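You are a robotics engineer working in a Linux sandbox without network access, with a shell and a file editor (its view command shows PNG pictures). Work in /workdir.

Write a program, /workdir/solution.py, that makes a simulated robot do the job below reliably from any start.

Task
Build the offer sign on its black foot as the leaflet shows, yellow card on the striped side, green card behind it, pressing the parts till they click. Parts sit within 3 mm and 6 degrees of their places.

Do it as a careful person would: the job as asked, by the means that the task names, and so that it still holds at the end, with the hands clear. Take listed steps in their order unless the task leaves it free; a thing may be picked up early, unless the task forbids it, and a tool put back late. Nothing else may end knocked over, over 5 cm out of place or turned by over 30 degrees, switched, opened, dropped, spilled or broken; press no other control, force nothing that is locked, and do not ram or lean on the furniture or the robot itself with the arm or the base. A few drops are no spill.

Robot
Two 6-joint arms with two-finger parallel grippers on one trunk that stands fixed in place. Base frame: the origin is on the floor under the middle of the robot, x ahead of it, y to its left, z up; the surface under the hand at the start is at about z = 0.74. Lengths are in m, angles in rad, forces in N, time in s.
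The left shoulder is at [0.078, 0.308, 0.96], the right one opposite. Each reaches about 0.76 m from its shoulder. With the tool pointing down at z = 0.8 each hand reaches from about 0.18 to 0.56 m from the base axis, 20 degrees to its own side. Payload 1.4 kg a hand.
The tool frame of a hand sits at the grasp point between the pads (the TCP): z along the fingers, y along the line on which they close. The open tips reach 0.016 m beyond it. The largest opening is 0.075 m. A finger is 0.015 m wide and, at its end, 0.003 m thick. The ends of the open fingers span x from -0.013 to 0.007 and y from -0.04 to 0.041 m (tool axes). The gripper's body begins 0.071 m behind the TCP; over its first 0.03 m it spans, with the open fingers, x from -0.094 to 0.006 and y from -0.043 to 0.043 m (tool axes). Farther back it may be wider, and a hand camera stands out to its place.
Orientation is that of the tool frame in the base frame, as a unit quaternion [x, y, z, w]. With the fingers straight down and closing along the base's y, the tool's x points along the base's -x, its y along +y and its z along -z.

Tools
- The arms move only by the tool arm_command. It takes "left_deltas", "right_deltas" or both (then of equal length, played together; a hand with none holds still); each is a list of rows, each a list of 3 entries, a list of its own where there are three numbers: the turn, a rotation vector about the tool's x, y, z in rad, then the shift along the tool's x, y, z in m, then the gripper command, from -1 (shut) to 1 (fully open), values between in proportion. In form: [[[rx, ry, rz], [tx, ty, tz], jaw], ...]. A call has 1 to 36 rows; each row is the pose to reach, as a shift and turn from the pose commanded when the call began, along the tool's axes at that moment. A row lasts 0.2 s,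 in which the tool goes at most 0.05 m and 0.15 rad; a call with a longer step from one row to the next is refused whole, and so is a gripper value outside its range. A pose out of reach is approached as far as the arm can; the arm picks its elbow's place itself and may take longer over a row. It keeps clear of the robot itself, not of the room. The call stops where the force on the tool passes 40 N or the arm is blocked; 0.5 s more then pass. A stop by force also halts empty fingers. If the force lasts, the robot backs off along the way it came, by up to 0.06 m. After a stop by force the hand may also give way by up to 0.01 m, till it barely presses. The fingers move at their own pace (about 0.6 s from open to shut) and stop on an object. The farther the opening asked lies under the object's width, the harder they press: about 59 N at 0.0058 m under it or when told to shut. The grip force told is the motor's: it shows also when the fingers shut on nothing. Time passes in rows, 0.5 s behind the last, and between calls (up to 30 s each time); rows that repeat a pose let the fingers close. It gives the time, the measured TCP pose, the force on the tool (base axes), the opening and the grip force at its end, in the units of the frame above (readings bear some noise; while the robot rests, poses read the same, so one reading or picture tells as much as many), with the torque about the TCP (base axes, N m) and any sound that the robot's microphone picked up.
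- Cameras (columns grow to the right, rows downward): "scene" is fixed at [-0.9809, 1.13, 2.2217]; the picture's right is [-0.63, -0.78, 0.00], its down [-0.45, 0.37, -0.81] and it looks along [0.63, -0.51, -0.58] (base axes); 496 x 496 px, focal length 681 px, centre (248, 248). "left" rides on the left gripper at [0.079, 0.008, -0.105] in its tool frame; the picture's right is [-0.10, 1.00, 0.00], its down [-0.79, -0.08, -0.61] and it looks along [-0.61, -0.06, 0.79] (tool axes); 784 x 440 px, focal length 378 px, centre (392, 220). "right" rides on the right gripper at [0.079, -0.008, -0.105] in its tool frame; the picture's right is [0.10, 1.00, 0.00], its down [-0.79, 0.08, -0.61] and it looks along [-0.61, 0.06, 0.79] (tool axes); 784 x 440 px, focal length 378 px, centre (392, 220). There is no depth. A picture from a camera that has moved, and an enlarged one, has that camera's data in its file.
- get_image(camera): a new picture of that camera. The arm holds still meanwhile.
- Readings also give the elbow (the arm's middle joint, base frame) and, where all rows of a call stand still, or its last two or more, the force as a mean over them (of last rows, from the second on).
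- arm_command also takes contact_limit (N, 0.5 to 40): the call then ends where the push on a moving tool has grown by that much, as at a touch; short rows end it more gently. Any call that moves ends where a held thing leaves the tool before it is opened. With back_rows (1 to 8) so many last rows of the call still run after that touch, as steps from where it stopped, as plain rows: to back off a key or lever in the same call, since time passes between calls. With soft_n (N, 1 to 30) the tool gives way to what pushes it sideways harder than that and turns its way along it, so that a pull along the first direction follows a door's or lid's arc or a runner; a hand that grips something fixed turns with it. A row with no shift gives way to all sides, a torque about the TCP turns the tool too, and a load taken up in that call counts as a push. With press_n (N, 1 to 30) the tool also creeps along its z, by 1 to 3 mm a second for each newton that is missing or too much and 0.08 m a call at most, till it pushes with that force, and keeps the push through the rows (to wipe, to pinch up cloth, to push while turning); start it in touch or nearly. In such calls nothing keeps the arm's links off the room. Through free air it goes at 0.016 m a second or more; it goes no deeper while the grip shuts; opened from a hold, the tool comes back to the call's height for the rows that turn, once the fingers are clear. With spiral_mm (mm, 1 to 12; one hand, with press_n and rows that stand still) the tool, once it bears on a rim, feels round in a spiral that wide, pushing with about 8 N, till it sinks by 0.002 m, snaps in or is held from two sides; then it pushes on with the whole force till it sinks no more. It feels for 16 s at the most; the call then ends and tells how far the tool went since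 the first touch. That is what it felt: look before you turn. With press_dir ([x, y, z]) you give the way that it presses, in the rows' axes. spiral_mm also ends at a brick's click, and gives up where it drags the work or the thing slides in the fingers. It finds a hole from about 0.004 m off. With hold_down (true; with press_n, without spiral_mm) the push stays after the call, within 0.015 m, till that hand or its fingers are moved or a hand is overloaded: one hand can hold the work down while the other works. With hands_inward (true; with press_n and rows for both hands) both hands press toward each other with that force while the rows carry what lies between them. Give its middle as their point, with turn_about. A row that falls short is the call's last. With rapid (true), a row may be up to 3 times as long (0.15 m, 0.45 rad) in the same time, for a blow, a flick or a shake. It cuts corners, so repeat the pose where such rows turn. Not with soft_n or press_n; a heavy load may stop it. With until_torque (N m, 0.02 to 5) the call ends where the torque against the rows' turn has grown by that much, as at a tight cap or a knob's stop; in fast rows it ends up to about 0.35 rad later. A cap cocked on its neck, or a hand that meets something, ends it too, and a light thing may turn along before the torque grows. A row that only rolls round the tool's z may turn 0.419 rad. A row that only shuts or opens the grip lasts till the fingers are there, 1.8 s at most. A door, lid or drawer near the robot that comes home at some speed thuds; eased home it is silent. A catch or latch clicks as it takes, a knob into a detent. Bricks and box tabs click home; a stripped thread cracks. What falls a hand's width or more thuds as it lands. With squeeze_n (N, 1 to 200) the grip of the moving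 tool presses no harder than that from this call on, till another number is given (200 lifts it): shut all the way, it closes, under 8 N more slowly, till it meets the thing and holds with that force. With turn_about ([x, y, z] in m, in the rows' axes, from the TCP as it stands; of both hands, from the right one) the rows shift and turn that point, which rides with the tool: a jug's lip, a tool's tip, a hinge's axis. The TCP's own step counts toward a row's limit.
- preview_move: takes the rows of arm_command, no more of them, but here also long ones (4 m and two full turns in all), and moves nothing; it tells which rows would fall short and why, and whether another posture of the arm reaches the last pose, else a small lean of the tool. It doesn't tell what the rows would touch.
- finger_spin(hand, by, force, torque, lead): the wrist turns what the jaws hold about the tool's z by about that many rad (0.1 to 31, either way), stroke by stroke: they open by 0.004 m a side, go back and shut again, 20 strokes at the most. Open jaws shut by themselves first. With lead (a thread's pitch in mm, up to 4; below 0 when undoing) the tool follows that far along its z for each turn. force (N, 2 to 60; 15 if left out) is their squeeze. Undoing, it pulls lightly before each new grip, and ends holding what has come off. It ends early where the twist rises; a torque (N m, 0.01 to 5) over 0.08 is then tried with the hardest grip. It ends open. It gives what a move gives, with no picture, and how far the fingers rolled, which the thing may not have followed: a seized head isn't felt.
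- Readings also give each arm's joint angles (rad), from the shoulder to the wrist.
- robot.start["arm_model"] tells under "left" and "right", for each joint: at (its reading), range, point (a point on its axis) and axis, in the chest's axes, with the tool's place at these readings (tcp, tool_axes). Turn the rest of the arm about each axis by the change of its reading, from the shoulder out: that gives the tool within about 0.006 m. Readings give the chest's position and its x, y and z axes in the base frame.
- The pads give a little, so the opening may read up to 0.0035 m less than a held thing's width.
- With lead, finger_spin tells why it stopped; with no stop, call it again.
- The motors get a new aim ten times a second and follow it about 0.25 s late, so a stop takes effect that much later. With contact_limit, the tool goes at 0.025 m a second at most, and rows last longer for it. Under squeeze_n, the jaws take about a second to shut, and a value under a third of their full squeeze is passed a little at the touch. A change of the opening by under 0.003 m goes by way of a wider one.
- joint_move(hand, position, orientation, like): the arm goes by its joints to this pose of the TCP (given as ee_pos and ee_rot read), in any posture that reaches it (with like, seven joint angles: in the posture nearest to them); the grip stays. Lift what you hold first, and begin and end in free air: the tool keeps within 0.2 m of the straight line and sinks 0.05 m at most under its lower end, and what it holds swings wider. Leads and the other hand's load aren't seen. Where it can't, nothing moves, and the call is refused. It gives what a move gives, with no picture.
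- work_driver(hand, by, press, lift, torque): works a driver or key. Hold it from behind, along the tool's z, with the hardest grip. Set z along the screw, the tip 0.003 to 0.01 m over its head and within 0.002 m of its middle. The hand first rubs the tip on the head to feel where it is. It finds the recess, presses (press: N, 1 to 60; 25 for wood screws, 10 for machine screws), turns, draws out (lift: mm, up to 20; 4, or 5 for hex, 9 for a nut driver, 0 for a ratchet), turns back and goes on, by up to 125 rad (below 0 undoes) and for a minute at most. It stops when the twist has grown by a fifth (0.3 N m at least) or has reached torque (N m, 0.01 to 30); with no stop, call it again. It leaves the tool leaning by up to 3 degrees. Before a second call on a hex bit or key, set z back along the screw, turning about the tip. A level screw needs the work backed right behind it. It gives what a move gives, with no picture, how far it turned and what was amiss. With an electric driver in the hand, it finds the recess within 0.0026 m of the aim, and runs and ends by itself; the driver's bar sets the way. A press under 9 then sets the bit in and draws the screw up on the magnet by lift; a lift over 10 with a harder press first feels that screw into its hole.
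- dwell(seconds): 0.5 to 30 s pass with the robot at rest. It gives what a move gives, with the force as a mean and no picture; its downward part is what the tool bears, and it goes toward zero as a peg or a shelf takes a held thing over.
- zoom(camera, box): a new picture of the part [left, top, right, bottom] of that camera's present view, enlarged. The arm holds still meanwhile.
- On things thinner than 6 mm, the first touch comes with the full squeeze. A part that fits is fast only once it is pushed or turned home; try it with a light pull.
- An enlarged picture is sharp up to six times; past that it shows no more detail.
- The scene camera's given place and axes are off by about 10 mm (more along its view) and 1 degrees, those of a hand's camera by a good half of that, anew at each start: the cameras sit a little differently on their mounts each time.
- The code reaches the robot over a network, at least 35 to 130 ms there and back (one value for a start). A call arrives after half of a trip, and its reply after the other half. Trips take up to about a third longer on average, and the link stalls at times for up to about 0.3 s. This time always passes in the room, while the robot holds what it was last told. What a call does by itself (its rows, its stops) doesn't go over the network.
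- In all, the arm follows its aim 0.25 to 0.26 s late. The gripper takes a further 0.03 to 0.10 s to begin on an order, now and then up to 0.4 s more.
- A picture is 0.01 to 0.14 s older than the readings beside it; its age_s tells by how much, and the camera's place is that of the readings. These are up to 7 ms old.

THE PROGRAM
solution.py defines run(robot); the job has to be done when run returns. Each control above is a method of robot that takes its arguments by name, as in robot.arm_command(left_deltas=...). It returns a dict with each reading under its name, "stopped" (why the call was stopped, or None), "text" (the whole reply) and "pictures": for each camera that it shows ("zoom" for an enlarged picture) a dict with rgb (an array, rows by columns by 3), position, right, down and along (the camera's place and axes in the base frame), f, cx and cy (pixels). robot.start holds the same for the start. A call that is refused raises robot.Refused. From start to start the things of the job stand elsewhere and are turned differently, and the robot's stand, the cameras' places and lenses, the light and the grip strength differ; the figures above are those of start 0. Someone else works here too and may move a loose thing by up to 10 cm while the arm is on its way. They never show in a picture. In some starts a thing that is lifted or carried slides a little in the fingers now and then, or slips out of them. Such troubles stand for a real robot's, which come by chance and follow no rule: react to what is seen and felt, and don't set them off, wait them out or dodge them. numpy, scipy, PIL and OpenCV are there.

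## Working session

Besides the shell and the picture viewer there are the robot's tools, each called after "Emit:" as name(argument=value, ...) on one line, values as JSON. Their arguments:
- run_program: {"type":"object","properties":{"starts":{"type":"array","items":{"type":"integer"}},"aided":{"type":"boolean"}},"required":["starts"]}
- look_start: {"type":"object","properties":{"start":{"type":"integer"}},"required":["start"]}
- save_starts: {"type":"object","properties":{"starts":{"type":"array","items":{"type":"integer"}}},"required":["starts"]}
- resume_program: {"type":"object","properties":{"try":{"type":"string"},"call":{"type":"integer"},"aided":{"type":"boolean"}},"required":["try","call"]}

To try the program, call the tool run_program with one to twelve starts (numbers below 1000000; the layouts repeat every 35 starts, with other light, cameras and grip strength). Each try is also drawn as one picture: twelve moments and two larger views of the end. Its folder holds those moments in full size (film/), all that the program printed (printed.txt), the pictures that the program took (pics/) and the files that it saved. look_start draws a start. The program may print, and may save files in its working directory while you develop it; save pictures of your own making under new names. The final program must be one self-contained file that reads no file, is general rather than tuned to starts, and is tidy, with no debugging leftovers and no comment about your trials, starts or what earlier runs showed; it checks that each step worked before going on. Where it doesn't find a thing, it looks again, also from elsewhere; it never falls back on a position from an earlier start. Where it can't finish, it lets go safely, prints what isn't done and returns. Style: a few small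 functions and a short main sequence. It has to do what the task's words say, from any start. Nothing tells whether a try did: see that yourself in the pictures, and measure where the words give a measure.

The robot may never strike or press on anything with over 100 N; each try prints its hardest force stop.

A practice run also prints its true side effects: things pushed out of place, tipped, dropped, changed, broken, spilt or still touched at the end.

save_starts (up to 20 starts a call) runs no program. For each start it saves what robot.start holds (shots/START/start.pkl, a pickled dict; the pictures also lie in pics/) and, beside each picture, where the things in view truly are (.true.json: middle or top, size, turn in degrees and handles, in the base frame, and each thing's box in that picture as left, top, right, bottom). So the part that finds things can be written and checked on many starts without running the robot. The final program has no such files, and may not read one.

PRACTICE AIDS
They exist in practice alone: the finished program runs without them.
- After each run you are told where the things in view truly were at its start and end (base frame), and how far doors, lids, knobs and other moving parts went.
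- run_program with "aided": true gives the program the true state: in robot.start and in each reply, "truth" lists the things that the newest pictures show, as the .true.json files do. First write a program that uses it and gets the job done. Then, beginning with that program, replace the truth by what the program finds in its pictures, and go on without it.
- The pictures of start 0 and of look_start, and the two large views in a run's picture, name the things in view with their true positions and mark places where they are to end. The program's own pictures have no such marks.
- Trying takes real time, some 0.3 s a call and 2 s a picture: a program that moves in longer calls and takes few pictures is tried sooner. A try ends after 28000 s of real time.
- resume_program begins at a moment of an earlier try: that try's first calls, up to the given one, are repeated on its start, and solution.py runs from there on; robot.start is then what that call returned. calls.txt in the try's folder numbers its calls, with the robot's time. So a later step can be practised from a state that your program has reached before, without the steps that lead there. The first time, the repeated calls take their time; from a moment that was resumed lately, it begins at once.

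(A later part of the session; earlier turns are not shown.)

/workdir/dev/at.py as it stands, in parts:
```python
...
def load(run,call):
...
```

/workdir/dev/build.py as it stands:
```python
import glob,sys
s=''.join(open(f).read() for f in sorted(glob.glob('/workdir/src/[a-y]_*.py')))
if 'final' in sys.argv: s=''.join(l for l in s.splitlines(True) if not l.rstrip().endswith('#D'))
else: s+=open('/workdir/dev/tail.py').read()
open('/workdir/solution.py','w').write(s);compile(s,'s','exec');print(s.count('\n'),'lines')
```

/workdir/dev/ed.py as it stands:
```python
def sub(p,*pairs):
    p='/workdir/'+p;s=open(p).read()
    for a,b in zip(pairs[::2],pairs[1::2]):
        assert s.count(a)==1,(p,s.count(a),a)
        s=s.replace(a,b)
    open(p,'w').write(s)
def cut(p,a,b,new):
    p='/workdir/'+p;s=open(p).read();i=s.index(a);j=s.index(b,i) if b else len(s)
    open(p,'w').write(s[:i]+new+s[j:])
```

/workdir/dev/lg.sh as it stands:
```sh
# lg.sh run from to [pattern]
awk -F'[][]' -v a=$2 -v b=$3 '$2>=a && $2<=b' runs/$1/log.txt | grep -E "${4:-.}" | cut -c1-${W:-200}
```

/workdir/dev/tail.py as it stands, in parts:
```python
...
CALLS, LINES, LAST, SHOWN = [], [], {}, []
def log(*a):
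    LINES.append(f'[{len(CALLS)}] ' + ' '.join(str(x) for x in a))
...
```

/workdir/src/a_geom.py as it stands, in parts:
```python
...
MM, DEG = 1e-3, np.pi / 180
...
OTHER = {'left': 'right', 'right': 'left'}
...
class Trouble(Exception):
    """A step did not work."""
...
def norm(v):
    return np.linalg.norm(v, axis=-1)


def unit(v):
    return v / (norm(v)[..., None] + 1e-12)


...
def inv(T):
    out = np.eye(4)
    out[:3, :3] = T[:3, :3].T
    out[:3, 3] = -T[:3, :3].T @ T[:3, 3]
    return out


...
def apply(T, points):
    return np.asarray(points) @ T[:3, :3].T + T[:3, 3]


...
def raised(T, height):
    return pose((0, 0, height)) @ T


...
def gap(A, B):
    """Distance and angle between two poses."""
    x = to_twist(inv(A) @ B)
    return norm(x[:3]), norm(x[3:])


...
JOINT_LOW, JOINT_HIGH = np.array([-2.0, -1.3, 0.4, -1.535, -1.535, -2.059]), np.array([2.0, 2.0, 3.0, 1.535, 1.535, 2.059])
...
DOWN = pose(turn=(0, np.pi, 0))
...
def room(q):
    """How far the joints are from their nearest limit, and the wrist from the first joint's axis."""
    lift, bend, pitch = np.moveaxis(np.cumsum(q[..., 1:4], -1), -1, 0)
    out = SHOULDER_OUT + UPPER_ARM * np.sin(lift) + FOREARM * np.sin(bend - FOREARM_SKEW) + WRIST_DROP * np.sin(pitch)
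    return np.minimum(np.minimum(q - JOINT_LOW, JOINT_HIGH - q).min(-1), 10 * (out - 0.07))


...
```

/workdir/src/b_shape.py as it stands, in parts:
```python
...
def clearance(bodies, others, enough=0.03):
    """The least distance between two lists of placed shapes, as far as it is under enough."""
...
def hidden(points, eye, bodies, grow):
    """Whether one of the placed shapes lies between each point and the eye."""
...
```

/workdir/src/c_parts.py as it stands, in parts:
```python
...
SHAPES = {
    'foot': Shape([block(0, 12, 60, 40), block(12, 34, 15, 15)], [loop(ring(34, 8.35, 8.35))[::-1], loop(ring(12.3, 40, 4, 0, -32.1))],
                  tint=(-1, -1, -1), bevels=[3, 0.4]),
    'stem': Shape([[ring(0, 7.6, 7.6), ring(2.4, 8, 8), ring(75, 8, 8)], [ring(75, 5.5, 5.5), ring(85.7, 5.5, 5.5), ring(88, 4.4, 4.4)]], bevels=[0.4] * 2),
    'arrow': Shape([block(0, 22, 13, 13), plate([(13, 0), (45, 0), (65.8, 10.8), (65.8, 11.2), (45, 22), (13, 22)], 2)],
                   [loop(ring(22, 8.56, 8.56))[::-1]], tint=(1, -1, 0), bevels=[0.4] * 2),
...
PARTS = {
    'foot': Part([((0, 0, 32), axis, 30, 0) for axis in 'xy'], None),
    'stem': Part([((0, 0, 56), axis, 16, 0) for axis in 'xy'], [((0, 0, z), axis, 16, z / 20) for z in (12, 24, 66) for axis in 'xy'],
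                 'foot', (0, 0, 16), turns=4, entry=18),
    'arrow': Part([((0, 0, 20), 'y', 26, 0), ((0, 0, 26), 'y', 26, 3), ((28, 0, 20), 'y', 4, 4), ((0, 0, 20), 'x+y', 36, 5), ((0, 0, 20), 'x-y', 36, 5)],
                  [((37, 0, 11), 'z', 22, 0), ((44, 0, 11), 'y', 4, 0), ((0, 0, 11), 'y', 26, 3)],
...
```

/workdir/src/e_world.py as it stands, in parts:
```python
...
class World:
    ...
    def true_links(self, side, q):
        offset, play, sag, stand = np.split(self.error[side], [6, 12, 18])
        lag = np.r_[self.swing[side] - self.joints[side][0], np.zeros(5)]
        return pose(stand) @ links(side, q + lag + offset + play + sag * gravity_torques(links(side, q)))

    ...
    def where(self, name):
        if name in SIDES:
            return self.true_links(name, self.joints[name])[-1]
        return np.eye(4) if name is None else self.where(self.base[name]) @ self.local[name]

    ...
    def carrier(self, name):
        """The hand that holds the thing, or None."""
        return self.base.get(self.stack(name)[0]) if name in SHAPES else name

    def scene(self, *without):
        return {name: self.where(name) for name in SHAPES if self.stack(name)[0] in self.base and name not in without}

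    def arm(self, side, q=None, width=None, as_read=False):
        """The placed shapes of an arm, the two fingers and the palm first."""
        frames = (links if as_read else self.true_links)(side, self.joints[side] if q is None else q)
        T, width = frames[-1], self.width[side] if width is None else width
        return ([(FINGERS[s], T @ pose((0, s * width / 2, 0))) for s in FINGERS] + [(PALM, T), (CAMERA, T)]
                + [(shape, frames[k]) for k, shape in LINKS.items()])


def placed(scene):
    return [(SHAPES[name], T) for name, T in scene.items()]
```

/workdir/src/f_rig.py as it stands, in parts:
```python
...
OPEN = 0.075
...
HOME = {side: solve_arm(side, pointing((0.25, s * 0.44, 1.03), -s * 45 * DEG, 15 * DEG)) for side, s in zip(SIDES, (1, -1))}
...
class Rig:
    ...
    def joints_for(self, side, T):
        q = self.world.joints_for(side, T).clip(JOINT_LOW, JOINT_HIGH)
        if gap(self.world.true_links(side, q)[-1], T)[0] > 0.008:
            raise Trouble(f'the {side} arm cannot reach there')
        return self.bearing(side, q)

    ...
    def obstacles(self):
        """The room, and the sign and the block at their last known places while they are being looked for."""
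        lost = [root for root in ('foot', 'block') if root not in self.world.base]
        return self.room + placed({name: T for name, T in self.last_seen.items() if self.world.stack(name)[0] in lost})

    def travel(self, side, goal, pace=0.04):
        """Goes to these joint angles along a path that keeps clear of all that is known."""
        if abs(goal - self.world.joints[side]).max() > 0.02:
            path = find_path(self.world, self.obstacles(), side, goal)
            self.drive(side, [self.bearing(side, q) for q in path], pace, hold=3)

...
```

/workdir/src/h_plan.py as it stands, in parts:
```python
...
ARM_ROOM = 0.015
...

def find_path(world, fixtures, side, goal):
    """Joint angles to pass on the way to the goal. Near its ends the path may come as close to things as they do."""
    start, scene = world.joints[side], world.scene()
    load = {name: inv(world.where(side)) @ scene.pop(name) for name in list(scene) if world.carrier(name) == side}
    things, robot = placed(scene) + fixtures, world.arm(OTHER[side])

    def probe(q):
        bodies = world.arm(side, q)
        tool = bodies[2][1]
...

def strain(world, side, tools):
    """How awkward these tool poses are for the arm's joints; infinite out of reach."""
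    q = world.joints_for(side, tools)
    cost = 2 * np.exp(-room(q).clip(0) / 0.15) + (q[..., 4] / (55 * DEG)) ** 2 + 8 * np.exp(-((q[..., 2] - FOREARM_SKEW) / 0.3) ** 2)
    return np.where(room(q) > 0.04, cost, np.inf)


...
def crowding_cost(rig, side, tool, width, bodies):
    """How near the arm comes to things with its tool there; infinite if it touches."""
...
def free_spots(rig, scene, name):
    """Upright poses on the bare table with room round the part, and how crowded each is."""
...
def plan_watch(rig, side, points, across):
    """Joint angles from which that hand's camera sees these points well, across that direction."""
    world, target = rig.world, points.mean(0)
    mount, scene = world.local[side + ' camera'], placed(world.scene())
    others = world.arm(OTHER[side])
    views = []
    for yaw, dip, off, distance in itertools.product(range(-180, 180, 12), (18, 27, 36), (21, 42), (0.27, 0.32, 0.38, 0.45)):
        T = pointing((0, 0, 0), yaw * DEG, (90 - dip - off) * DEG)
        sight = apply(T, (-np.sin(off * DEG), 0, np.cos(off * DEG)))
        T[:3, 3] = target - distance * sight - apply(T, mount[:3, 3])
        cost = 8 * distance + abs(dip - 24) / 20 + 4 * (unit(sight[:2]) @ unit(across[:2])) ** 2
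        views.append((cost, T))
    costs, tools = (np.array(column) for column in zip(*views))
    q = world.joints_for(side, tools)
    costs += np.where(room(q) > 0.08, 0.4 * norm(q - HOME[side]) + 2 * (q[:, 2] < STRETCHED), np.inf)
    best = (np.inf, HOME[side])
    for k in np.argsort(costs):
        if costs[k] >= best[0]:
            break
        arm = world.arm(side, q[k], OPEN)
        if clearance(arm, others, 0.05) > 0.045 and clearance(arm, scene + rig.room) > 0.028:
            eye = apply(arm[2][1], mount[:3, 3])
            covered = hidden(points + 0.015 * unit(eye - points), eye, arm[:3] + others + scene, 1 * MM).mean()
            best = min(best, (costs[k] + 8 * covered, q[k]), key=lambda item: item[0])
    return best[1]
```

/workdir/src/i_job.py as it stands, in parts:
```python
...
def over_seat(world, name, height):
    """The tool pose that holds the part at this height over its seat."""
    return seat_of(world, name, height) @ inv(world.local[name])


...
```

```bash
cd /workdir && cat > /tmp/t2.py <<'EOF'
import sys,time;sys.path.insert(0,'/workdir/dev')
from at import *
G,rig=load('050_start56',89);globals().update({k:v for k,v in G.items() if k not in('run','call','name')});w=rig.world
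name='arrow';side='right'
points = np.vstack([apply(w.where(thing), SHAPES[thing].dots[::3]) for thing in (name, PARTS[name].mate)])
points = points[abs(points[:, 2] - w.where(name)[2, 3] + 0.007) < 0.04]
q=plan_watch(rig, side, points, w.where('left camera')[:3, 3] - points.mean(0))
print(q,HOME[side],w.joints, w.true_links(side,q)[-1], w.where('left'),w.where('foot'),sep='\n')
for s in np.linspace(0,1,21):
    qq=w.joints[side]*(1-s)+q*s
    b=w.arm(side,qq)
    print(round(s,2),room(qq).round(2),[round(clearance(b,[t])*1000) for t in placed(w.scene())+rig.room],round(clearance(b,w.arm('left'),0.04)*1000))
EOF
python3 /tmp/t2.py; cat src/a_geom.py | sed -n 1,162p
```

```text
[ 1.216 -0.6    2.583  0.466 -0.569 -0.548]
[-0.637 -0.127  1.722  1.507  0.259  1.418]
{'left': array([-0.944,  0.763,  1.152,  1.159, -0.027, -0.329]), 'right': array([-0.629, -0.124,  1.715,  1.511,  0.259,  1.41 ])}
[[-0.573 -0.41   0.709  0.21 ]
 [-0.254  0.912  0.322 -0.098]
 [-0.779  0.004 -0.627  0.944]
 [ 0.     0.     0.     1.   ]]
[[-0.269  0.963  0.021  0.323]
 [ 0.959  0.27  -0.086 -0.046]
 [-0.089 -0.003 -0.996  0.879]
 [ 0.     0.     0.     1.   ]]
[[ 0.263  0.965  0.009  0.323]
 [-0.965  0.263  0.    -0.047]
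 [-0.002 -0.009  1.     0.74 ]
 [ 0.     0.     0.     1.   ]]
0.0 0.02 [30, 30, 30, 30, 30, 30, 30, 30, 30, 30, 30, 30] 40
0.05 0.08 [30, 30, 30, 30, 30, 30, 30, 30, 30, 30, 30, 30] 40
0.1 0.13 [30, 30, 30, 30, 30, 30, 30, 30, 30, 30, 30, 30] 40
0.15 0.18 [30, 30, 30, 30, 30, 30, 30, 30, 30, 30, 30, 30] 40
0.2 0.23 [30, 30, 30, 30, 30, 30, 30, 30, 30, 30, 30, 30] 40
0.25 0.29 [30, 30, 30, 30, 30, 30, 30, 30, 30, 30, 30, 30] 40
0.3 0.34 [30, 30, 30, 30, 30, 30, 30, 30, 30, 30, 30, 30] 40
0.35 0.39 [30, 30, 30, 30, 30, 30, 30, 30, 30, 30, 30, 30] 40
0.4 0.44 [30, 30, 30, 30, 30, 30, 30, 30, 30, 30, 30, 30] 40
0.45 0.49 [30, 30, 30, 30, 30, 30, 30, 30, 30, 30, 30, 30] 40
0.5 0.55 [30, 30, 30, 30, 30, 30, 30, 30, 30, 30, 30, 30] 36
0.55 0.6 [30, 30, 30, 30, 30, 30, 30, 30, 30, 30, 30, 30] 27
0.6 0.65 [30, 30, 30, 30, 30, 30, 30, 30, 30, 30, 28, 30] 12
0.65 0.7 [30, 30, 30, 30, 30, 30, 30, 30, 30, 30, 14, 30] 16
0.7 0.68 [30, 30, 30, 30, 30, 30, 30, 30, 30, 30, 5, 30] 16
0.75 0.63 [30, 30, 30, 30, 30, 30, 30, 30, 30, 30, 1, 30] 21
0.8 0.59 [30, 30, 30, 30, 30, 30, 30, 30, 30, 30, -3, 30] 23
0.85 0.55 [30, 30, 30, 30, 30, 30, 30, 30, 30, 30, 9, 30] 26
0.9 0.5 [30, 30, 30, 30, 30, 30, 30, 30, 30, 30, 24, 30] 34
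0.95 0.46 [30, 30, 30, 30, 30, 30, 30, 30, 30, 30, 30, 30] 40
1.0 0.42 [30, 30, 30, 30, 30, 30, 30, 30, 30, 30, 30, 30] 40
"""Builds the offer sign: stem, arrow, frame, green card, yellow card, top rail and star on the foot.

Every part has a small solid model whose edges are fitted to the hand cameras' pictures. One Kalman
filter holds the parts' poses and the arms' reading errors. One hand sets a part, the other watches.
"""
import collections
import contextlib
import copy
import functools
import itertools

import cv2
import numpy as np
from scipy.spatial import ConvexHull
from scipy.spatial.transform import Rotation

MM, DEG = 1e-3, np.pi / 180
TABLE = 0.74
SIDES = ('left', 'right')
OTHER = {'left': 'right', 'right': 'left'}
UP = np.array([0.0, 0.0, 1.0])


class Trouble(Exception):
    """A step did not work."""


# ---------------------------------------------------------------- poses

def norm(v):
    return np.linalg.norm(v, axis=-1)


def unit(v):
    return v / (norm(v)[..., None] + 1e-12)


def pose(shift=(0, 0, 0), turn=(0, 0, 0)):
    T = np.eye(4)
    T[:3, :3] = cv2.Rodrigues(np.array(turn, float))[0]
    T[:3, 3] = shift
    return T


def from_twist(x):
    return pose(x[:3], x[3:])


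def to_twist(T):
    R = T[:3, :3]
    w = np.array([R[2, 1] - R[1, 2], R[0, 2] - R[2, 0], R[1, 0] - R[0, 1]]) / 2
    sine, cosine = norm(w), (np.trace(R) - 1) / 2
    if cosine < -0.9:
        return np.r_[T[:3, 3], Rotation.from_matrix(R).as_rotvec()]
    return np.r_[T[:3, 3], w * (np.arctan2(sine, cosine) / sine if sine > 1e-9 else 1.0)]


def inv(T):
    out = np.eye(4)
    out[:3, :3] = T[:3, :3].T
    out[:3, 3] = -T[:3, :3].T @ T[:3, 3]
    return out


def adjoint(T):
    """Turns a small twist in the frame T into the same motion in the frame that T is given in."""
    (x, y, z), A = T[:3, 3], np.zeros((6, 6))
    A[:3, :3] = A[3:, 3:] = T[:3, :3]
    A[:3, 3:] = np.array([[0, -z, y], [z, 0, -x], [-y, x, 0]]) @ T[:3, :3]
    return A


def apply(T, points):
    return np.asarray(points) @ T[:3, :3].T + T[:3, 3]


def yawed(angle, shift=(0, 0, 0)):
    return pose(shift, (0, 0, angle))


def raised(T, height):
    return pose((0, 0, height)) @ T


def drawn_back(T, distance):
    return T @ pose((0, 0, -distance))


def gap(A, B):
    """Distance and angle between two poses."""
    x = to_twist(inv(A) @ B)
    return norm(x[:3]), norm(x[3:])


def spread(*values):
    """Standard deviations of a twist, given in mm and degrees."""
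    return np.array(values) * np.repeat([MM, DEG], 3)


# ---------------------------------------------------------------- arm kinematics

SHOULDER = {'left': np.array([0.06, 0.3, 0.96]), 'right': np.array([0.06, -0.3, 0.96])}
SHOULDER_OUT, UPPER_ARM, WRIST_DROP = 0.02, 0.264, 0.074
FOREARM, FOREARM_SKEW = np.hypot(0.245, 0.06), np.arctan2(0.06, 0.245)
WRIST_TO_TCP = np.array([0.044, 0.0, 0.1663])
JOINT_LOW, JOINT_HIGH = np.array([-2.0, -1.3, 0.4, -1.535, -1.535, -2.059]), np.array([2.0, 2.0, 3.0, 1.535, 1.535, 2.059])
STIFFNESS = np.array([80.0, 80.0, 80.0, 10.0, 10.0, 10.0])
LINK_MASSES = ((1, (0, 0, 0.13), 1.3), (2, (0, 0, 0.125), 1.0), (2, (0, 0, 0.25), 0.45), (3, (0, 0, -0.07), 0.45), (5, (0, 0, -0.056), 0.8))
DOWN = pose(turn=(0, np.pi, 0))


def pointing(place, yaw, tilt):
    """A tool pose whose fingers lean forward from straight down."""
    return yawed(yaw, place) @ pose(turn=(0, -tilt, 0)) @ DOWN


def solve_arm(side, T):
    """The joint angles for one or many tool poses; out of reach, the elbow's lies beyond its limit."""
    x, y, z = np.moveaxis(T[..., :3, 3] - T[..., :3, :3] @ WRIST_TO_TCP - SHOULDER[side], -1, 0)
    swing, R = np.arctan2(y, x), np.moveaxis(T[..., :3, :3] * (-1, 1, -1), (-2, -1), (0, 1))
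    out, across = np.cos(swing) * R[0] + np.sin(swing) * R[1], np.cos(swing) * R[1] - np.sin(swing) * R[0]
    pitch, lean, roll = np.arctan2(out[2], R[2, 2]), -np.arcsin(np.clip(across[2], -1, 1)), np.arctan2(across[0], across[1])
    r, z = np.hypot(x, y) + WRIST_DROP * np.sin(pitch) - SHOULDER_OUT, z + WRIST_DROP * np.cos(pitch)
    a, b, d = UPPER_ARM, FOREARM, np.hypot(r, z)
    lift = np.arctan2(r, z) - np.arccos(np.clip((a * a + d * d - b * b) / (2 * a * d), -1, 1))
    bend = np.arccos(np.clip((d * d - a * a - b * b) / (2 * a * b), -1, 1)) + FOREARM_SKEW
    return np.stack([swing, lift, bend, pitch + np.pi - lift - bend, lean, roll], -1)


def room(q):
    """How far the joints are from their nearest limit, and the wrist from the first joint's axis."""
    lift, bend, pitch = np.moveaxis(np.cumsum(q[..., 1:4], -1), -1, 0)
    out = SHOULDER_OUT + UPPER_ARM * np.sin(lift) + FOREARM * np.sin(bend - FOREARM_SKEW) + WRIST_DROP * np.sin(pitch)
    return np.minimum(np.minimum(q - JOINT_LOW, JOINT_HIGH - q).min(-1), 10 * (out - 0.07))


def links(side, q):
    """The frames of the six links, each at its joint, and the tool's."""
    steps = (pose(SHOULDER[side], (0, 0, q[0])), pose((SHOULDER_OUT, 0, 0), (0, q[1], 0)),
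             pose((0, 0, UPPER_ARM), (0, q[2] - FOREARM_SKEW, 0)), pose((0, 0, FOREARM), (0, q[3] + FOREARM_SKEW - np.pi, 0)),
             pose((0, 0, -WRIST_DROP), (q[4], 0, 0)), yawed(q[5]), DOWN @ pose(WRIST_TO_TCP))
    return np.array(list(itertools.accumulate(steps, np.matmul)))


def joint_twists(frames):
    """In columns, the motion that each joint gives, in the base frame."""
    axes = frames[np.arange(6), :3, (2, 1, 1, 1, 0, 2)]
    return np.c_[np.cross(frames[:6, :3, 3], axes), axes].T


def joint_torques(frames, force, point):
    return np.r_[force, np.cross(point, force)] @ joint_twists(frames)


def gravity_torques(frames):
    moments = np.zeros((6, 6))
    for link, point, mass in LINK_MASSES:
        x, y, _ = apply(frames[link], point)
        moments[:, :link + 1] += 9.8 * mass * np.array([[0, 0, -1, -y, x, 0]]).T
    return (moments * joint_twists(frames)).sum(0)
```

```bash
cd /workdir && cat dev/ed.py; grep -l "no free way" runs/04[5-9]*/log.txt runs/05*/log.txt; grep -hE -B6 "no free way" runs/049_start48/log.txt | cut -c1-150 | grep -vE "fit|settle"; for r in 050_start50 050_start59; do grep -hE -B4 "no free way" runs/$r/log.txt | cut -c1-150| grep -vE "fit|settle"; done
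```

```text
def sub(p,*pairs):
    p='/workdir/'+p;s=open(p).read()
    for a,b in zip(pairs[::2],pairs[1::2]):
        assert s.count(a)==1,(p,s.count(a),a)
        s=s.replace(a,b)
    open(p,'w').write(s)
def cut(p,a,b,new):
    p='/workdir/'+p;s=open(p).read();i=s.index(a);j=s.index(b,i) if b else len(s)
    open(p,'w').write(s[:i]+new+s[j:])
runs/048_start112/log.txt
runs/049_start48/log.txt
runs/050_start50/log.txt
runs/050_start56/log.txt
runs/050_start59/log.txt
[265]   off rail [ 0.06  0.13  0.47  0.53 -0.07  0.09] [0.21 0.2  0.16 0.42 0.16 0.2 ]
[265] SET rail 3
[265] STEP star 13.7 right [0.   0.   0.04] 0
[265]   path left 1 1 0
[267]   path right 165 None 6.4
[267] TROUBLE star no free way for the right arm
[339] gripped star 0.0152
[342]   path left 168 None 6.4
[342] TROUBLE star no free way for the left arm
[166] gripped green card 0.0011
[169]   path right 165 None 6.4
[169] TROUBLE green card no free way for the right arm
```

```bash
cd /workdir && grep -E "STEP|TROUBLE|SET|NOTE|TEXT|press" runs/050_start61/log.txt | cut -c1-170 | sed -n 1,75p
```

```text
[29] STEP stem 0.8 right [0.    0.    0.056] 25
[54] TEXT None ['heard: snap']
[54]   press 5 [ 0.64 -0.4   0.07 -0.11 -0.12 -0.13] [-0.62, -0.82, 5.26] 1
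[60] SET stem 1
[60] STEP arrow 8.9 right [0.   0.   0.02] 30
[156]   press 4 [ 0.43  0.31 -0.95  0.15 -0.17  0.14] [1.27, -0.05, 4.91] 1
[162] SET arrow 1
[162] STEP frame 9.0 right [0.054 0.    0.08 ] 40
[193] TEXT None ['heard: snap']
[193]   press 5 [ 1.12 -1.08 -0.77 -0.06 -0.36  0.22] [0.05, 0.27, 4.55] 2
[199] SET frame 2
[199] STEP green card 2.1 right [0.    0.    0.078] 35
[235]   press 4 [ 0.99  0.4  -0.3   0.15 -0.12 -0.07] [1.25, 0.06, 4.89] 2
[241] SET green card 2
[241] STEP yellow card 5.2 right [0.    0.    0.078] 50
[279] SET yellow card 2
[279] STEP rail 2.5 right [0.    0.    0.018] 30
[293] TEXT stopped in row 8 (right hand): the held thing left the tool; the commanded pose is now the measured one ['stopped in row 8 (right hand): the held thing left th
[295] TROUBLE rail the right arm was stopped: stopped in row 8 (right hand): the held thing left the tool; the commanded pose is now the measured one
[306] STEP rail 7.8 left [ 0.052  0.    -0.006] -140
[321] NOTE meeting 4.0 [0.409 0.001 1.132]
[323] STEP rail 0.7 right [0.    0.    0.018] 50
[355]   press 5 [ 0.48  0.04 -0.5  -0.03 -0.1  -0.04] [-0.19, 0.05, 5.03] 2
[356]   press 9 [ 1.47  0.8  -1.51  0.05 -0.28 -0.41] [0.14, 0.06, 9.64] 2
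[357]   press 14 [ 3.11  0.36 -3.18 -0.13 -0.98 -0.37] [-0.84, 0.03, 12.92] 2
[358] TEXT stopped in row 17 (right hand): the arm was blocked; the commanded pose is now the measured one ['stops so far: 1', 'stopped in row 17 (right hand): the arm wa
[360] TROUBLE rail the right arm was stopped: stopped in row 17 (right hand): the arm was blocked; the commanded pose is now the measured one
[361] TEXT None ['stops so far: 1']
[364] TEXT None ['stops so far: 1']
[367] TEXT None ['stops so far: 1']
[369] TEXT None ['stops so far: 1']
[370] TEXT None ['stops so far: 1']
[371] TEXT None ['stops so far: 1']
[372] TEXT None ['stops so far: 1']
[375] TEXT None ['stops so far: 1']
[376] TEXT None ['stops so far: 1']
[377] TEXT None ['stops so far: 1']
[378] TEXT None ['stops so far: 1']
[381] TEXT None ['stops so far: 1']
[382] TEXT None ['stops so far: 1']
[382]   press 5 [ 0.77 -0.18 -0.39  0.17 -0.26  0.1 ] [0.83, 0.06, 6.14] 2
[383] TEXT None ['stops so far: 1']
[383]   press 9 [ 1.39 -0.24 -1.48  0.07 -0.39 -0.05] [-0.79, -0.08, 8.24] 2
[384] TEXT None ['stops so far: 1']
[384]   press 14 [ 3.25 -0.32 -3.44 -0.03 -1.    0.06] [-1.38, 0.27, 13.3] 2
[385] TEXT stopped in row 17 (right hand): the arm was blocked; the commanded pose is now the measured one ['stops so far: 2', 'stopped in row 17 (right hand): the arm wa
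[387] TROUBLE rail the right arm was stopped: stopped in row 17 (right hand): the arm was blocked; the commanded pose is now the measured one
[388] TEXT None ['stops so far: 2']
[391] TEXT None ['stops so far: 2']
[394] TEXT None ['stops so far: 2']
[395] TEXT None ['stops so far: 2']
[397] TEXT None ['stops so far: 2']
[398] TEXT None ['stops so far: 2']
[399] TEXT None ['stops so far: 2']
[400] TEXT None ['stops so far: 2']
[403] TEXT None ['stops so far: 2']
[404] TEXT None ['stops so far: 2']
[405] TEXT None ['stops so far: 2']
[406] TEXT None ['stops so far: 2']
[409] TEXT None ['stops so far: 2']
[412] TEXT None ['stops so far: 2']
[413] TEXT None ['stops so far: 2']
[413]   press 5 [ 0.85  1.19 -0.57  0.15 -0.25 -0.11] [-0.91, -0.01, 4.03] 2
[414] TEXT None ['stops so far: 2']
[414]   press 9 [ 1.42  1.61 -1.36  0.21 -0.42 -0.22] [0.31, -0.28, 9.23] 2
[415] TEXT None ['stops so far: 2']
[415]   press 14 [ 2.87  0.78 -3.3  -0.   -0.85 -0.13] [0.38, -0.47, 14.19] 2
[416] TEXT stopped in row 17 (right hand): the arm was blocked; the commanded pose is now the measured one ['stops so far: 3', 'stopped in row 17 (right hand): the arm wa
[418] TROUBLE rail the right arm was stopped: stopped in row 17 (right hand): the arm was blocked; the commanded pose is now the measured one
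[419] TEXT None ['stops so far: 3']
[422] TEXT None ['stops so far: 3']
[425] TEXT None ['stops so far: 3']
[427] TEXT None ['stops so far: 3']
[428] TEXT None ['stops so far: 3']
[429] TEXT None ['stops so far: 3']
```

```bash
cd /workdir && for a in "050_start50 330 365" "050_start59 155 190" "049_start48 262 290" ; do W=120 sh dev/lg.sh $a 'STEP|path|TROUBLE|gripped'; echo; done; grep -E -B8 -A20 "no free way" runs/048_start112/log.txt | grep -E 'STEP|path|TROUBLE|gripped' | cut -c1-120
```

```text
[339] gripped star 0.0152
[342]   path left 168 None 6.4
[342] TROUBLE star no free way for the left arm
[345]   path right 1 1 0
[348]   path left 167 4 4.1
[351]   path right 1 1 0
[352]   path left 1 1 0
[353]   path left 2 3 0
[354]   path right 1 1 0

[155] STEP green card 5.7 right [-0.02   0.     0.078] 50
[155]   path left 1 1 0
[157]   path right 53 4 0.9
[166] gripped green card 0.0011
[169]   path right 165 None 6.4
[169] TROUBLE green card no free way for the right arm
[172]   path right 53 4 0.9
[176]   path left 1 1 0
[178]   path left 1 1 0
[179]   path right 1 1 0
[180]   path right 2 3 0
[181]   path left 1 1 0

[265] STEP star 13.7 right [0.   0.   0.04] 0
[265]   path left 1 1 0
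[267]   path right 165 None 6.4
[267] TROUBLE star no free way for the right arm
[267]   path right 1 1 0
[269]   path left 1 1 0
[272]   path right 1 1 0
[275]   path left 1 1 0
[279]   path left 1 1 0
[280]   path right 1 1 0
[281] STEP star 16.3 right [0.   0.   0.04] 0
[281]   path right 47 4 0.8

[122]   path left 1 1 0
[124]   path left 162 None 6.4
[124] TROUBLE frame no free way for the left arm
[128]   path left 162 None 6.4
[128] TROUBLE frame no free way for the left arm
[132]   path left 162 None 6.4
[132] TROUBLE frame no free way for the left arm
[136]   path left 162 None 6.4
[136] TROUBLE frame no free way for the left arm
[140]   path left 162 None 6.4
[140] TROUBLE frame no free way for the left arm
[144]   path left 162 None 6.4
[144] TROUBLE frame no free way for the left arm
[144]   path left 1 1 0
[149]   path left 1 1 0
[150]   path right 1 1 0
```

```bash
cd /workdir && cat > /tmp/t3.py <<'EOF'
import sys,time;sys.path.insert(0,'/workdir/dev')
from at import *
for run,call,name in (('050_start59',169,'green card'),('050_start50',342,'star')):
  G,rig=load(run,call);globals().update({k:v for k,v in G.items() if k not in('run','call','name')});w=rig.world
  side=w.carrier(name);part=PARTS[name]
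  q=w.joints_for(side, over_seat(w, name, part.clear + 0.014))
  print(run,side,q,w.joints[side],w.where(side)[:3,3],w.true_links(side,q)[-1][:3,3],w.where('foot')[:3,3],sep='\n')
  sc=w.scene(name);print(list(sc),'table trunk leaflet')
  for s in np.linspace(0,1,11):
    qq=w.joints[side]*(1-s)+q*s
    b=w.arm(side,qq);b+=placed({name:b[2][1]@w.local[name]})
    print(round(s,2),room(qq).round(2),[round(clearance(b,[t])*1000) for t in placed(sc)+rig.room],round(clearance(b,w.arm(OTHER[side]),0.04)*1000))
EOF
python3 /tmp/t3.py; cat src/b_shape.py | sed -n 75,125p; W=120 sh dev/lg.sh 048_start112 100 160 'STEP|path|TROUBLE|gripped|SET|NOTE'
```

```text
050_start59
right
[ 0.532  0.461  1.247  0.79  -0.578 -0.552]
[0.625 0.922 1.188 0.462 0.66  0.684]
[0.472 0.096 0.845]
[ 0.525 -0.108  1.026]
[ 0.504 -0.107  0.739]
['foot', 'stem', 'arrow', 'frame', 'yellow card', 'rail', 'star', 'block'] table trunk leaflet
0.0 0.79 [30, 15, 30, -1, 30, 30, 30, 6, 30, 30, 30] 40
0.1 0.79 [30, 30, 30, -11, 26, 30, 30, 17, 30, 30, 30] 40
0.2 0.8 [30, 30, 30, -10, 14, 30, 30, 29, 30, 30, 30] 40
0.3 0.81 [30, 30, 30, -1, 6, 30, 30, 30, 30, 30, 30] 40
0.4 0.81 [30, 30, 30, 7, 5, 30, 30, 30, 30, 30, 30] 40
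0.5 0.82 [30, 30, 30, 22, 22, 30, 30, 30, 30, 30, 30] 40
0.6 0.82 [30, 30, 30, 22, 30, 30, 30, 30, 30, 30, 30] 40
0.7 0.83 [30, 30, 30, 15, 30, 30, 30, 30, 30, 30, 30] 40
0.8 0.81 [30, 30, 30, 8, 30, 30, 30, 30, 30, 30, 30] 40
0.9 0.78 [30, 30, 30, 3, 30, 30, 30, 30, 30, 30, 30] 40
1.0 0.74 [30, 30, 30, 14, 30, 30, 30, 30, 30, 30, 30] 40
050_start50
left
[-0.672  0.137  1.714  0.753  0.375  0.623]
[-0.645  1.175  0.823  0.624 -0.401 -0.585]
[ 0.515 -0.086  0.782]
[0.398 0.089 0.983]
[0.397 0.089 0.74 ]
['foot', 'stem', 'arrow', 'frame', 'green card', 'yellow card', 'rail', 'block'] table trunk leaflet
0.0 0.42 [30, 30, 26, 10, 19, 18, 30, 30, 24, 30, 14] 40
0.1 0.51 [30, 26, 30, -5, 4, -1, 30, 30, 30, 30, 30] 40
0.2 0.6 [30, 26, 30, -13, -6, -10, 11, 30, 30, 30, 30] 40
0.3 0.69 [30, 30, 30, 4, -5, -10, -11, 30, 30, 30, 30] 40
0.4 0.78 [30, 30, 30, 9, -6, -9, -18, 30, 30, 30, 30] 40
0.5 0.85 [30, 30, 30, 8, 8, 8, -2, 30, 30, 30, 30] 40
0.6 0.83 [30, 30, 30, 21, 28, 29, 13, 30, 30, 30, 30] 40
0.7 0.82 [30, 30, 30, 30, 30, 30, 24, 30, 30, 30, 30] 40
0.8 0.81 [30, 30, 30, 22, 28, 20, 17, 30, 30, 30, 30] 40
0.9 0.79 [30, 30, 30, 23, 19, 20, 7, 30, 30, 30, 30] 40
1.0 0.78 [30, 30, 30, 30, 30, 30, 12, 30, 30, 30, 30] 40
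        for own, other in ((n1, n2), (n2, n1)):
            beyond = points + 0.4 * MM * unit(other - own * np.sum(own * other, 1, keepdims=True))
            keep &= mark | (self.distance(beyond - 0.1 * MM * own) >= 0) | (self.distance(beyond + 0.1 * MM * own) <= 0)
        self.dots = np.vstack([np.unique(self.corners, axis=0), points[keep & ~mark][::12]])
        if trusted:
            keep &= trusted(points / MM, along)
        self.points, self.along, self.n1, self.n2, self.bevel, self.smooth, self.inner, self.mark = (
            v[keep] for v in (points, along, n1, n2, bevel, smooth, inner, mark))

    def distance(self, points):
        """About how far the points lie outside the shape."""
        outside = self.planes[:, :3] @ points.T - self.planes[:, 3:]
        return np.maximum.reduceat(outside, self.starts).min(0)

    def hides(self, points, eye, grow):
        """Whether the shape, grown by a margin, lies between each point and the eye."""
        near = points @ self.planes[:, :3].T - self.planes[:, 3] - grow
        far = self.planes[:, :3] @ eye - self.planes[:, 3] - grow
        with np.errstate(divide='ignore', invalid='ignore'):
            cross = near / (near - far)
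        enter = np.where(near > 0, np.where(far > 0, 2.0, cross), 0.0)
        leave = np.where((near <= 0) & (far > 0), cross, 1.0)
        return (np.maximum.reduceat(enter, self.starts, axis=1) < np.minimum.reduceat(leave, self.starts, axis=1)).any(1)


def clearance(bodies, others, enough=0.03):
    """The least distance between two lists of placed shapes, as far as it is under enough."""
    centres = np.array([apply(T, shape.centre) for shape, T in bodies])
    radii = np.array([shape.radius for shape, _ in bodies])
    for other, place in others:
        back = inv(place)
        for k in np.flatnonzero(other.distance(apply(back, centres)) - radii < enough):
            shape, T = bodies[k][0], back @ bodies[k][1]
            enough = min(enough, other.distance(apply(T, shape.dots)).min(), shape.distance(apply(inv(T), other.dots)).min())
    return enough


def hidden(points, eye, bodies, grow):
    """Whether one of the placed shapes lies between each point and the eye."""
    covered = np.zeros(len(points), bool)
    sight = points - eye
    for shape, T in bodies:
        centre = apply(T, shape.centre) - eye
        nearest = sight * np.clip(sight @ centre / np.sum(sight * sight, 1), 0, 1)[:, None]
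        close = ~covered & (norm(nearest - centre) < shape.radius + 2 * grow)
        if close.any():
            back = inv(T)
            covered[close] = shape.hides(apply(back, points[close] - (2 * grow + 0.5 * MM) * unit(sight[close])), apply(back, eye), grow)
    return covered


[107] gripped frame 0.0171
[110]   path left 4 3 0
[112]   path right 2 3 0
[115] TROUBLE frame the left arm cannot reach there
[118]   path left 1 1 0
[119]   path right 1 1 0
[122]   path left 1 1 0
[124]   path left 162 None 6.4
[124] TROUBLE frame no free way for the left arm
[128]   path left 162 None 6.4
[128] TROUBLE frame no free way for the left arm
[132]   path left 162 None 6.4
[132] TROUBLE frame no free way for the left arm
[136]   path left 162 None 6.4
[136] TROUBLE frame no free way for the left arm
[140]   path left 162 None 6.4
[140] TROUBLE frame no free way for the left arm
[144]   path left 162 None 6.4
[144] TROUBLE frame no free way for the left arm
[144]   path left 1 1 0
[149]   path left 1 1 0
[150]   path right 1 1 0
```

```bash
cd /workdir && PYTHONPATH=dev:$PYTHONPATH python3 - <<'EOF'
from ed import *
cut('src/h_plan.py','def find_path(','def strain(','''def explore(trees, is_free):
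    """Grows two trees of branches, one from each end, by random steps of the joints; gives the way on which they meet, or None."""
    random = np.random.default_rng(0)
    for k in range(900):
        own, other = trees[k % 2], trees[1 - k % 2]
        branch = own[random.integers(len(own))]
        q = branch[-1] + random.normal(0, 0.2, 6)
        if room(q) > 0.1 and is_free([branch[-1], q]):
            own.append(branch + [q])
            link = min(other, key=lambda branch: norm(branch[-1] - q))
            if is_free([q, link[-1]]):
                return link + own[-1][::-1] if k % 2 else own[-1] + link[::-1]


def find_path(rig, side, goal):
    """Joint angles to pass on the way to the goal, or None. Near its ends the path may come as close to things as they do."""
    world = rig.world
    start, scene = world.joints[side], world.scene()
    load = {name: inv(world.where(side)) @ scene.pop(name) for name in list(scene) if world.carrier(name) == side}
    things, robot = placed(scene) + rig.obstacles(), world.arm(OTHER[side])

    def probe(q):
        bodies = world.arm(side, q)
        tool = bodies[2][1]
        bodies += placed({name: tool @ T for name, T in load.items()})
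        return min(clearance(bodies, things), clearance(bodies, robot, 0.04) - ARM_ROOM), tool

    def is_free(path, slack):
        for a, b in zip(path, path[1:]):
            for q in np.linspace(a, b, int(abs(b - a) @ (30, 30, 20, 16, 14, 7)) + 3)[1:]:
                free, tool = probe(q)
                if room(q) < -0.1 or free + slack < min([0.02] + [least - 0.002 + 0.2 * gap(tool, end)[0] for least, end in ends]):
                    return False
        return True

    def lifted(height):
        return [world.joints_for(side, raised(T, max(0.0, height - T[2, 3]))).clip(JOINT_LOW + 0.05, JOINT_HIGH - 0.05) for _, T in ends]
    ends = [probe(start), probe(goal)]
    lifts = [lifted(z) for z in np.arange(min(T[2, 3] for _, T in ends) + 0.03, 1.16, 0.03)]
    paths = [[start, *via, goal] for via in [[]] + lifts + [[a, HOME[side], b] for a, b in lifts[::2]]]
    for slack in (0.0005, 0.003, 0.006) if ends[1][0] > -0.012 else ():
        fits = functools.partial(is_free, slack=slack)
        path = next(filter(fits, paths), None)
        if not path and slack > 0.001:
            path = explore([[[q]] + [[q, lift[k]] for lift in lifts[::2] if fits([q, lift[k]])] for k, q in enumerate((start, goal))], fits)
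        if path:
            log('  path', side, slack, len(path) - 1, any(path is p for p in paths))  #D
            return path[1:]


''')
sub('src/f_rig.py','''            path = find_path(self.world, self.obstacles(), side, goal)
''','''            if not (path := find_path(self, side, goal)):
                raise Trouble(f'no free way for the {side} arm')
''')
sub('src/h_plan.py','''            covered = hidden(points + 0.015 * unit(eye - points), eye, arm[:3] + others + scene, 1 * MM).mean()
            best = min(best, (costs[k] + 8 * covered, q[k]), key=lambda item: item[0])
''','''            cost = costs[k] + 8 * hidden(points + 0.015 * unit(eye - points), eye, arm[:3] + others + scene, 1 * MM).mean()
            if cost < best[0] and find_path(rig, side, q[k]):
                best = (cost, q[k])
''')
EOF
python3 dev/build.py; cat > /tmp/t3.py <<'EOF'
import sys,time;sys.path.insert(0,'/workdir/dev')
from at import *
for run,call,name in (('050_start59',169,'green card'),('050_start50',342,'star'),('050_start56',89,'arrow')):
  G,rig=load(run,call);globals().update({k:v for k,v in G.items() if k not in('run','call','name')});w=rig.world
  side=w.carrier(name);part=PARTS[name]
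  q=w.joints_for(side, over_seat(w, name, part.clear + 0.014))
  if name=='arrow': side='right';q=np.array([ 1.216,-0.6,2.583,0.466,-0.569,-0.548])
  for goal in (q,HOME[side]):
    t=time.time();p=find_path(rig,side,goal);print(run,side,round(time.time()-t,1),LINES[-1:],p and np.array([np.r_[q,w.true_links(side,q)[-1][:3,3]] for q in [w.joints[side]]+p]),sep='\n')
EOF
python3 /tmp/t3.py; grep -h "  path" runs/049*/log.txt runs/050*/log.txt | awk '{k=($4<=1)?"direct":($4<22)?"lift":"random"; s=($6>3)?">3":($6>0.5)?">.5":"0"; c[k" "s]++} END{for(i in c)print i,c[i]}'
```

```text
1942 lines
050_start59
right
0.4
['[0]   path right 0.003 5 False']
[[ 0.625  0.922  1.188  0.462  0.66   0.684  0.472  0.096  0.845]
 [ 0.644  0.774  1.004  0.37   0.704  0.482  0.497  0.143  1.016]
 [ 0.482  0.188  0.906  0.432 -0.222 -1.117  0.502 -0.066  1.39 ]
 [ 0.719  0.32   0.994  0.666 -0.57  -1.017  0.497  0.007  1.228]
 [ 0.529  0.461  1.247  0.79  -0.578 -0.552  0.525 -0.109  1.026]
 [ 0.532  0.461  1.247  0.79  -0.578 -0.552  0.525 -0.108  1.026]]
050_start59
right
0.4
['[0]   path right 0.003 4 False']
[[ 0.625  0.922  1.188  0.462  0.66   0.684  0.472  0.096  0.845]
 [ 0.644  0.774  1.004  0.37   0.704  0.482  0.497  0.143  1.016]
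 [-0.45  -0.267  1.469  1.36   0.267  0.953  0.308 -0.414  1.149]
 [-0.64  -0.127  1.722  1.485  0.259  1.418  0.256 -0.451  1.034]
 [-0.637 -0.127  1.722  1.507  0.259  1.418  0.252 -0.448  1.034]]
050_start50
left
0.8
['[0]   path left 0.003 4 False']
[[-0.645  1.175  0.823  0.624 -0.401 -0.585  0.515 -0.086  0.782]
 [-1.266  0.947  1.082  0.555 -0.23  -0.683  0.231 -0.245  0.827]
 [-0.434  0.483  1.154  0.799  0.021  0.43   0.525  0.075  1.019]
 [-0.675  0.164  1.405  1.036  0.375  0.623  0.398  0.088  1.052]
 [-0.672  0.137  1.714  0.753  0.375  0.623  0.398  0.089  0.983]]
050_start50
left
1.1
['[0]   path left 0.003 5 False']
[[-0.645  1.175  0.823  0.624 -0.401 -0.585  0.515 -0.086  0.782]
 [-1.266  0.947  1.082  0.555 -0.23  -0.683  0.231 -0.245  0.827]
 [-0.973  1.002  1.033  0.27  -0.269 -0.687  0.414 -0.235  0.846]
 [-0.983  0.929  1.076  0.438 -0.07  -0.962  0.427 -0.191  0.857]
 [ 0.64  -0.001  1.248  1.485 -0.259 -1.418  0.329  0.488  1.126]
 [ 0.637 -0.127  1.722  1.507 -0.259 -1.418  0.258  0.436  1.03 ]]
050_start56
right
2.0
['[0]   path right 0.003 5 False']
[[-0.629 -0.124  1.715  1.511  0.259  1.41   0.253 -0.445  1.034]
 [-0.629 -0.044  1.387  1.485  0.259  1.41   0.306 -0.483  1.105]
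 [-0.813 -0.135  1.431  1.283  0.217  1.378  0.279 -0.548  1.139]
 [-0.413 -0.097  1.305  1.208 -0.001  1.123  0.362 -0.48   1.18 ]
 [ 1.121 -0.989  2.321  0.683 -0.579 -0.605  0.216 -0.137  1.1  ]
 [ 1.216 -0.6    2.583  0.466 -0.569 -0.548  0.21  -0.098  0.944]]
050_start56
right
0.0
['[0]   path right 0.0005 1 True']
[[-0.629 -0.124  1.715  1.511  0.259  1.41   0.253 -0.445  1.034]
 [-0.637 -0.127  1.722  1.507  0.259  1.418  0.251 -0.446  1.033]]
random 0 12
random >.5 47
lift 0 272
direct 0 457
random >3 19
```

```bash
cd /workdir && tail -12 runs/050_start61/log.txt | cut -c1-200; cat runs/050_start61/printed.txt | head -5; cat > /tmp/t4.py <<'EOF'
import sys,time;sys.path.insert(0,'/workdir/dev')
from at import *
G,rig=load('050_start61',int(sys.argv[1]));globals().update({k:v for k,v in G.items() if k not in('run','call','name')});world=w=rig.world
name='rail'
side, grip = rig.world.carrier(name), inv(rig.world.local[name])
print(side,grip)
tool = grip if grip[2, 2] < -0.3 else DOWN
lowest = min(apply(tool @ inv(grip), SHAPES[name].corners)[:, 2].min(), tool[2, 3] - 0.018)
spots, costs = free_spots(rig, world.scene(), name)
print(len(spots),lowest)
tools = spots @ raised(tool, 0.002 - lowest)
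costs = costs + strain(world, side, tools) + 10 * norm(tools[:, :2, 3] - world.where(side)[:2, 3])
for k in np.argsort(costs)[:5]:
    tool=tools[k];arm = world.arm(side, world.joints_for(side, tool), OPEN)
    print(costs[k],tool[:3,3],crowding_cost(rig, side, tool, OPEN, placed(world.scene(name))),[round(1000*clearance([b],rig.room),1) for b in arm])
EOF
python3 /tmp/t4.py $(tail -1 runs/050_start61/log.txt | tr -d '[' | cut -d']' -f1)
```

```text
[493]   press 5 [ 0.88  0.05 -0.61  0.11 -0.14 -0.07] [1.09, 0.11, 6.25] 2
[494] TEXT None ['stops so far: 5']
[494]   press 9 [ 1.25  0.13 -1.52  0.01 -0.48 -0.11] [-1.16, 0.07, 7.93] 2
[495] TEXT None ['stops so far: 5']
[495]   press 14 [ 3.1  -0.08 -3.76 -0.01 -1.   -0.1 ] [-1.42, -0.26, 13.53] 2
[496] TEXT stopped in row 17 (right hand): the arm was blocked; the commanded pose is now the measured one ['stops so far: 6', 'stopped in row 17 (right hand): the arm was blocked; the commanded pose 
[498] TROUBLE rail the right arm was stopped: stopped in row 17 (right hand): the arm was blocked; the commanded pose is now the measured one
[499] TEXT None ['stops so far: 6']
[499]   path left 1 1 0
[500] TEXT None ['stops so far: 6']
[501] TEXT None ['stops so far: 6']
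[501] cpu 173
Not set: rail, star (the right arm was stopped: stopped in row 17 (right hand): the arm was blocked; the commanded pose is now the measured one).
The right hand stays where it is: no room to lay the rail down.
Not set: rail, star (the right arm was stopped: stopped in row 17 (right hand): the arm was blocked; the commanded pose is now the measured one).
The right hand stays where it is: no room to lay the rail down.
right [[ 0.635 -0.001 -0.772 -0.   ]
 [-0.014 -1.    -0.011  0.   ]
 [-0.772  0.017 -0.635  0.018]
 [ 0.     0.     0.     1.   ]]
4584 -7.451059911627823e-17
1.9224750936352712 [ 0.415 -0.135  0.76 ] inf [np.float64(4.5), np.float64(5.9), 30.0, np.float64(-5.5), 30.0, 30.0]
1.9993950277443722 [ 0.415 -0.12   0.76 ] inf [np.float64(4.5), np.float64(5.9), 30.0, np.float64(-5.5), 30.0, 30.0]
2.0031254096601514 [ 0.43  -0.135  0.76 ] inf [np.float64(4.5), np.float64(5.9), 30.0, np.float64(-5.5), 30.0, 30.0]
2.0089498550699245 [ 0.43 -0.12  0.76] inf [np.float64(4.5), np.float64(5.9), 30.0, np.float64(-5.5), 30.0, 30.0]
2.0114785916533675 [ 0.4  -0.15  0.76] inf [np.float64(4.5), np.float64(5.9), 30.0, np.float64(-5.5), 30.0, 30.0]
```

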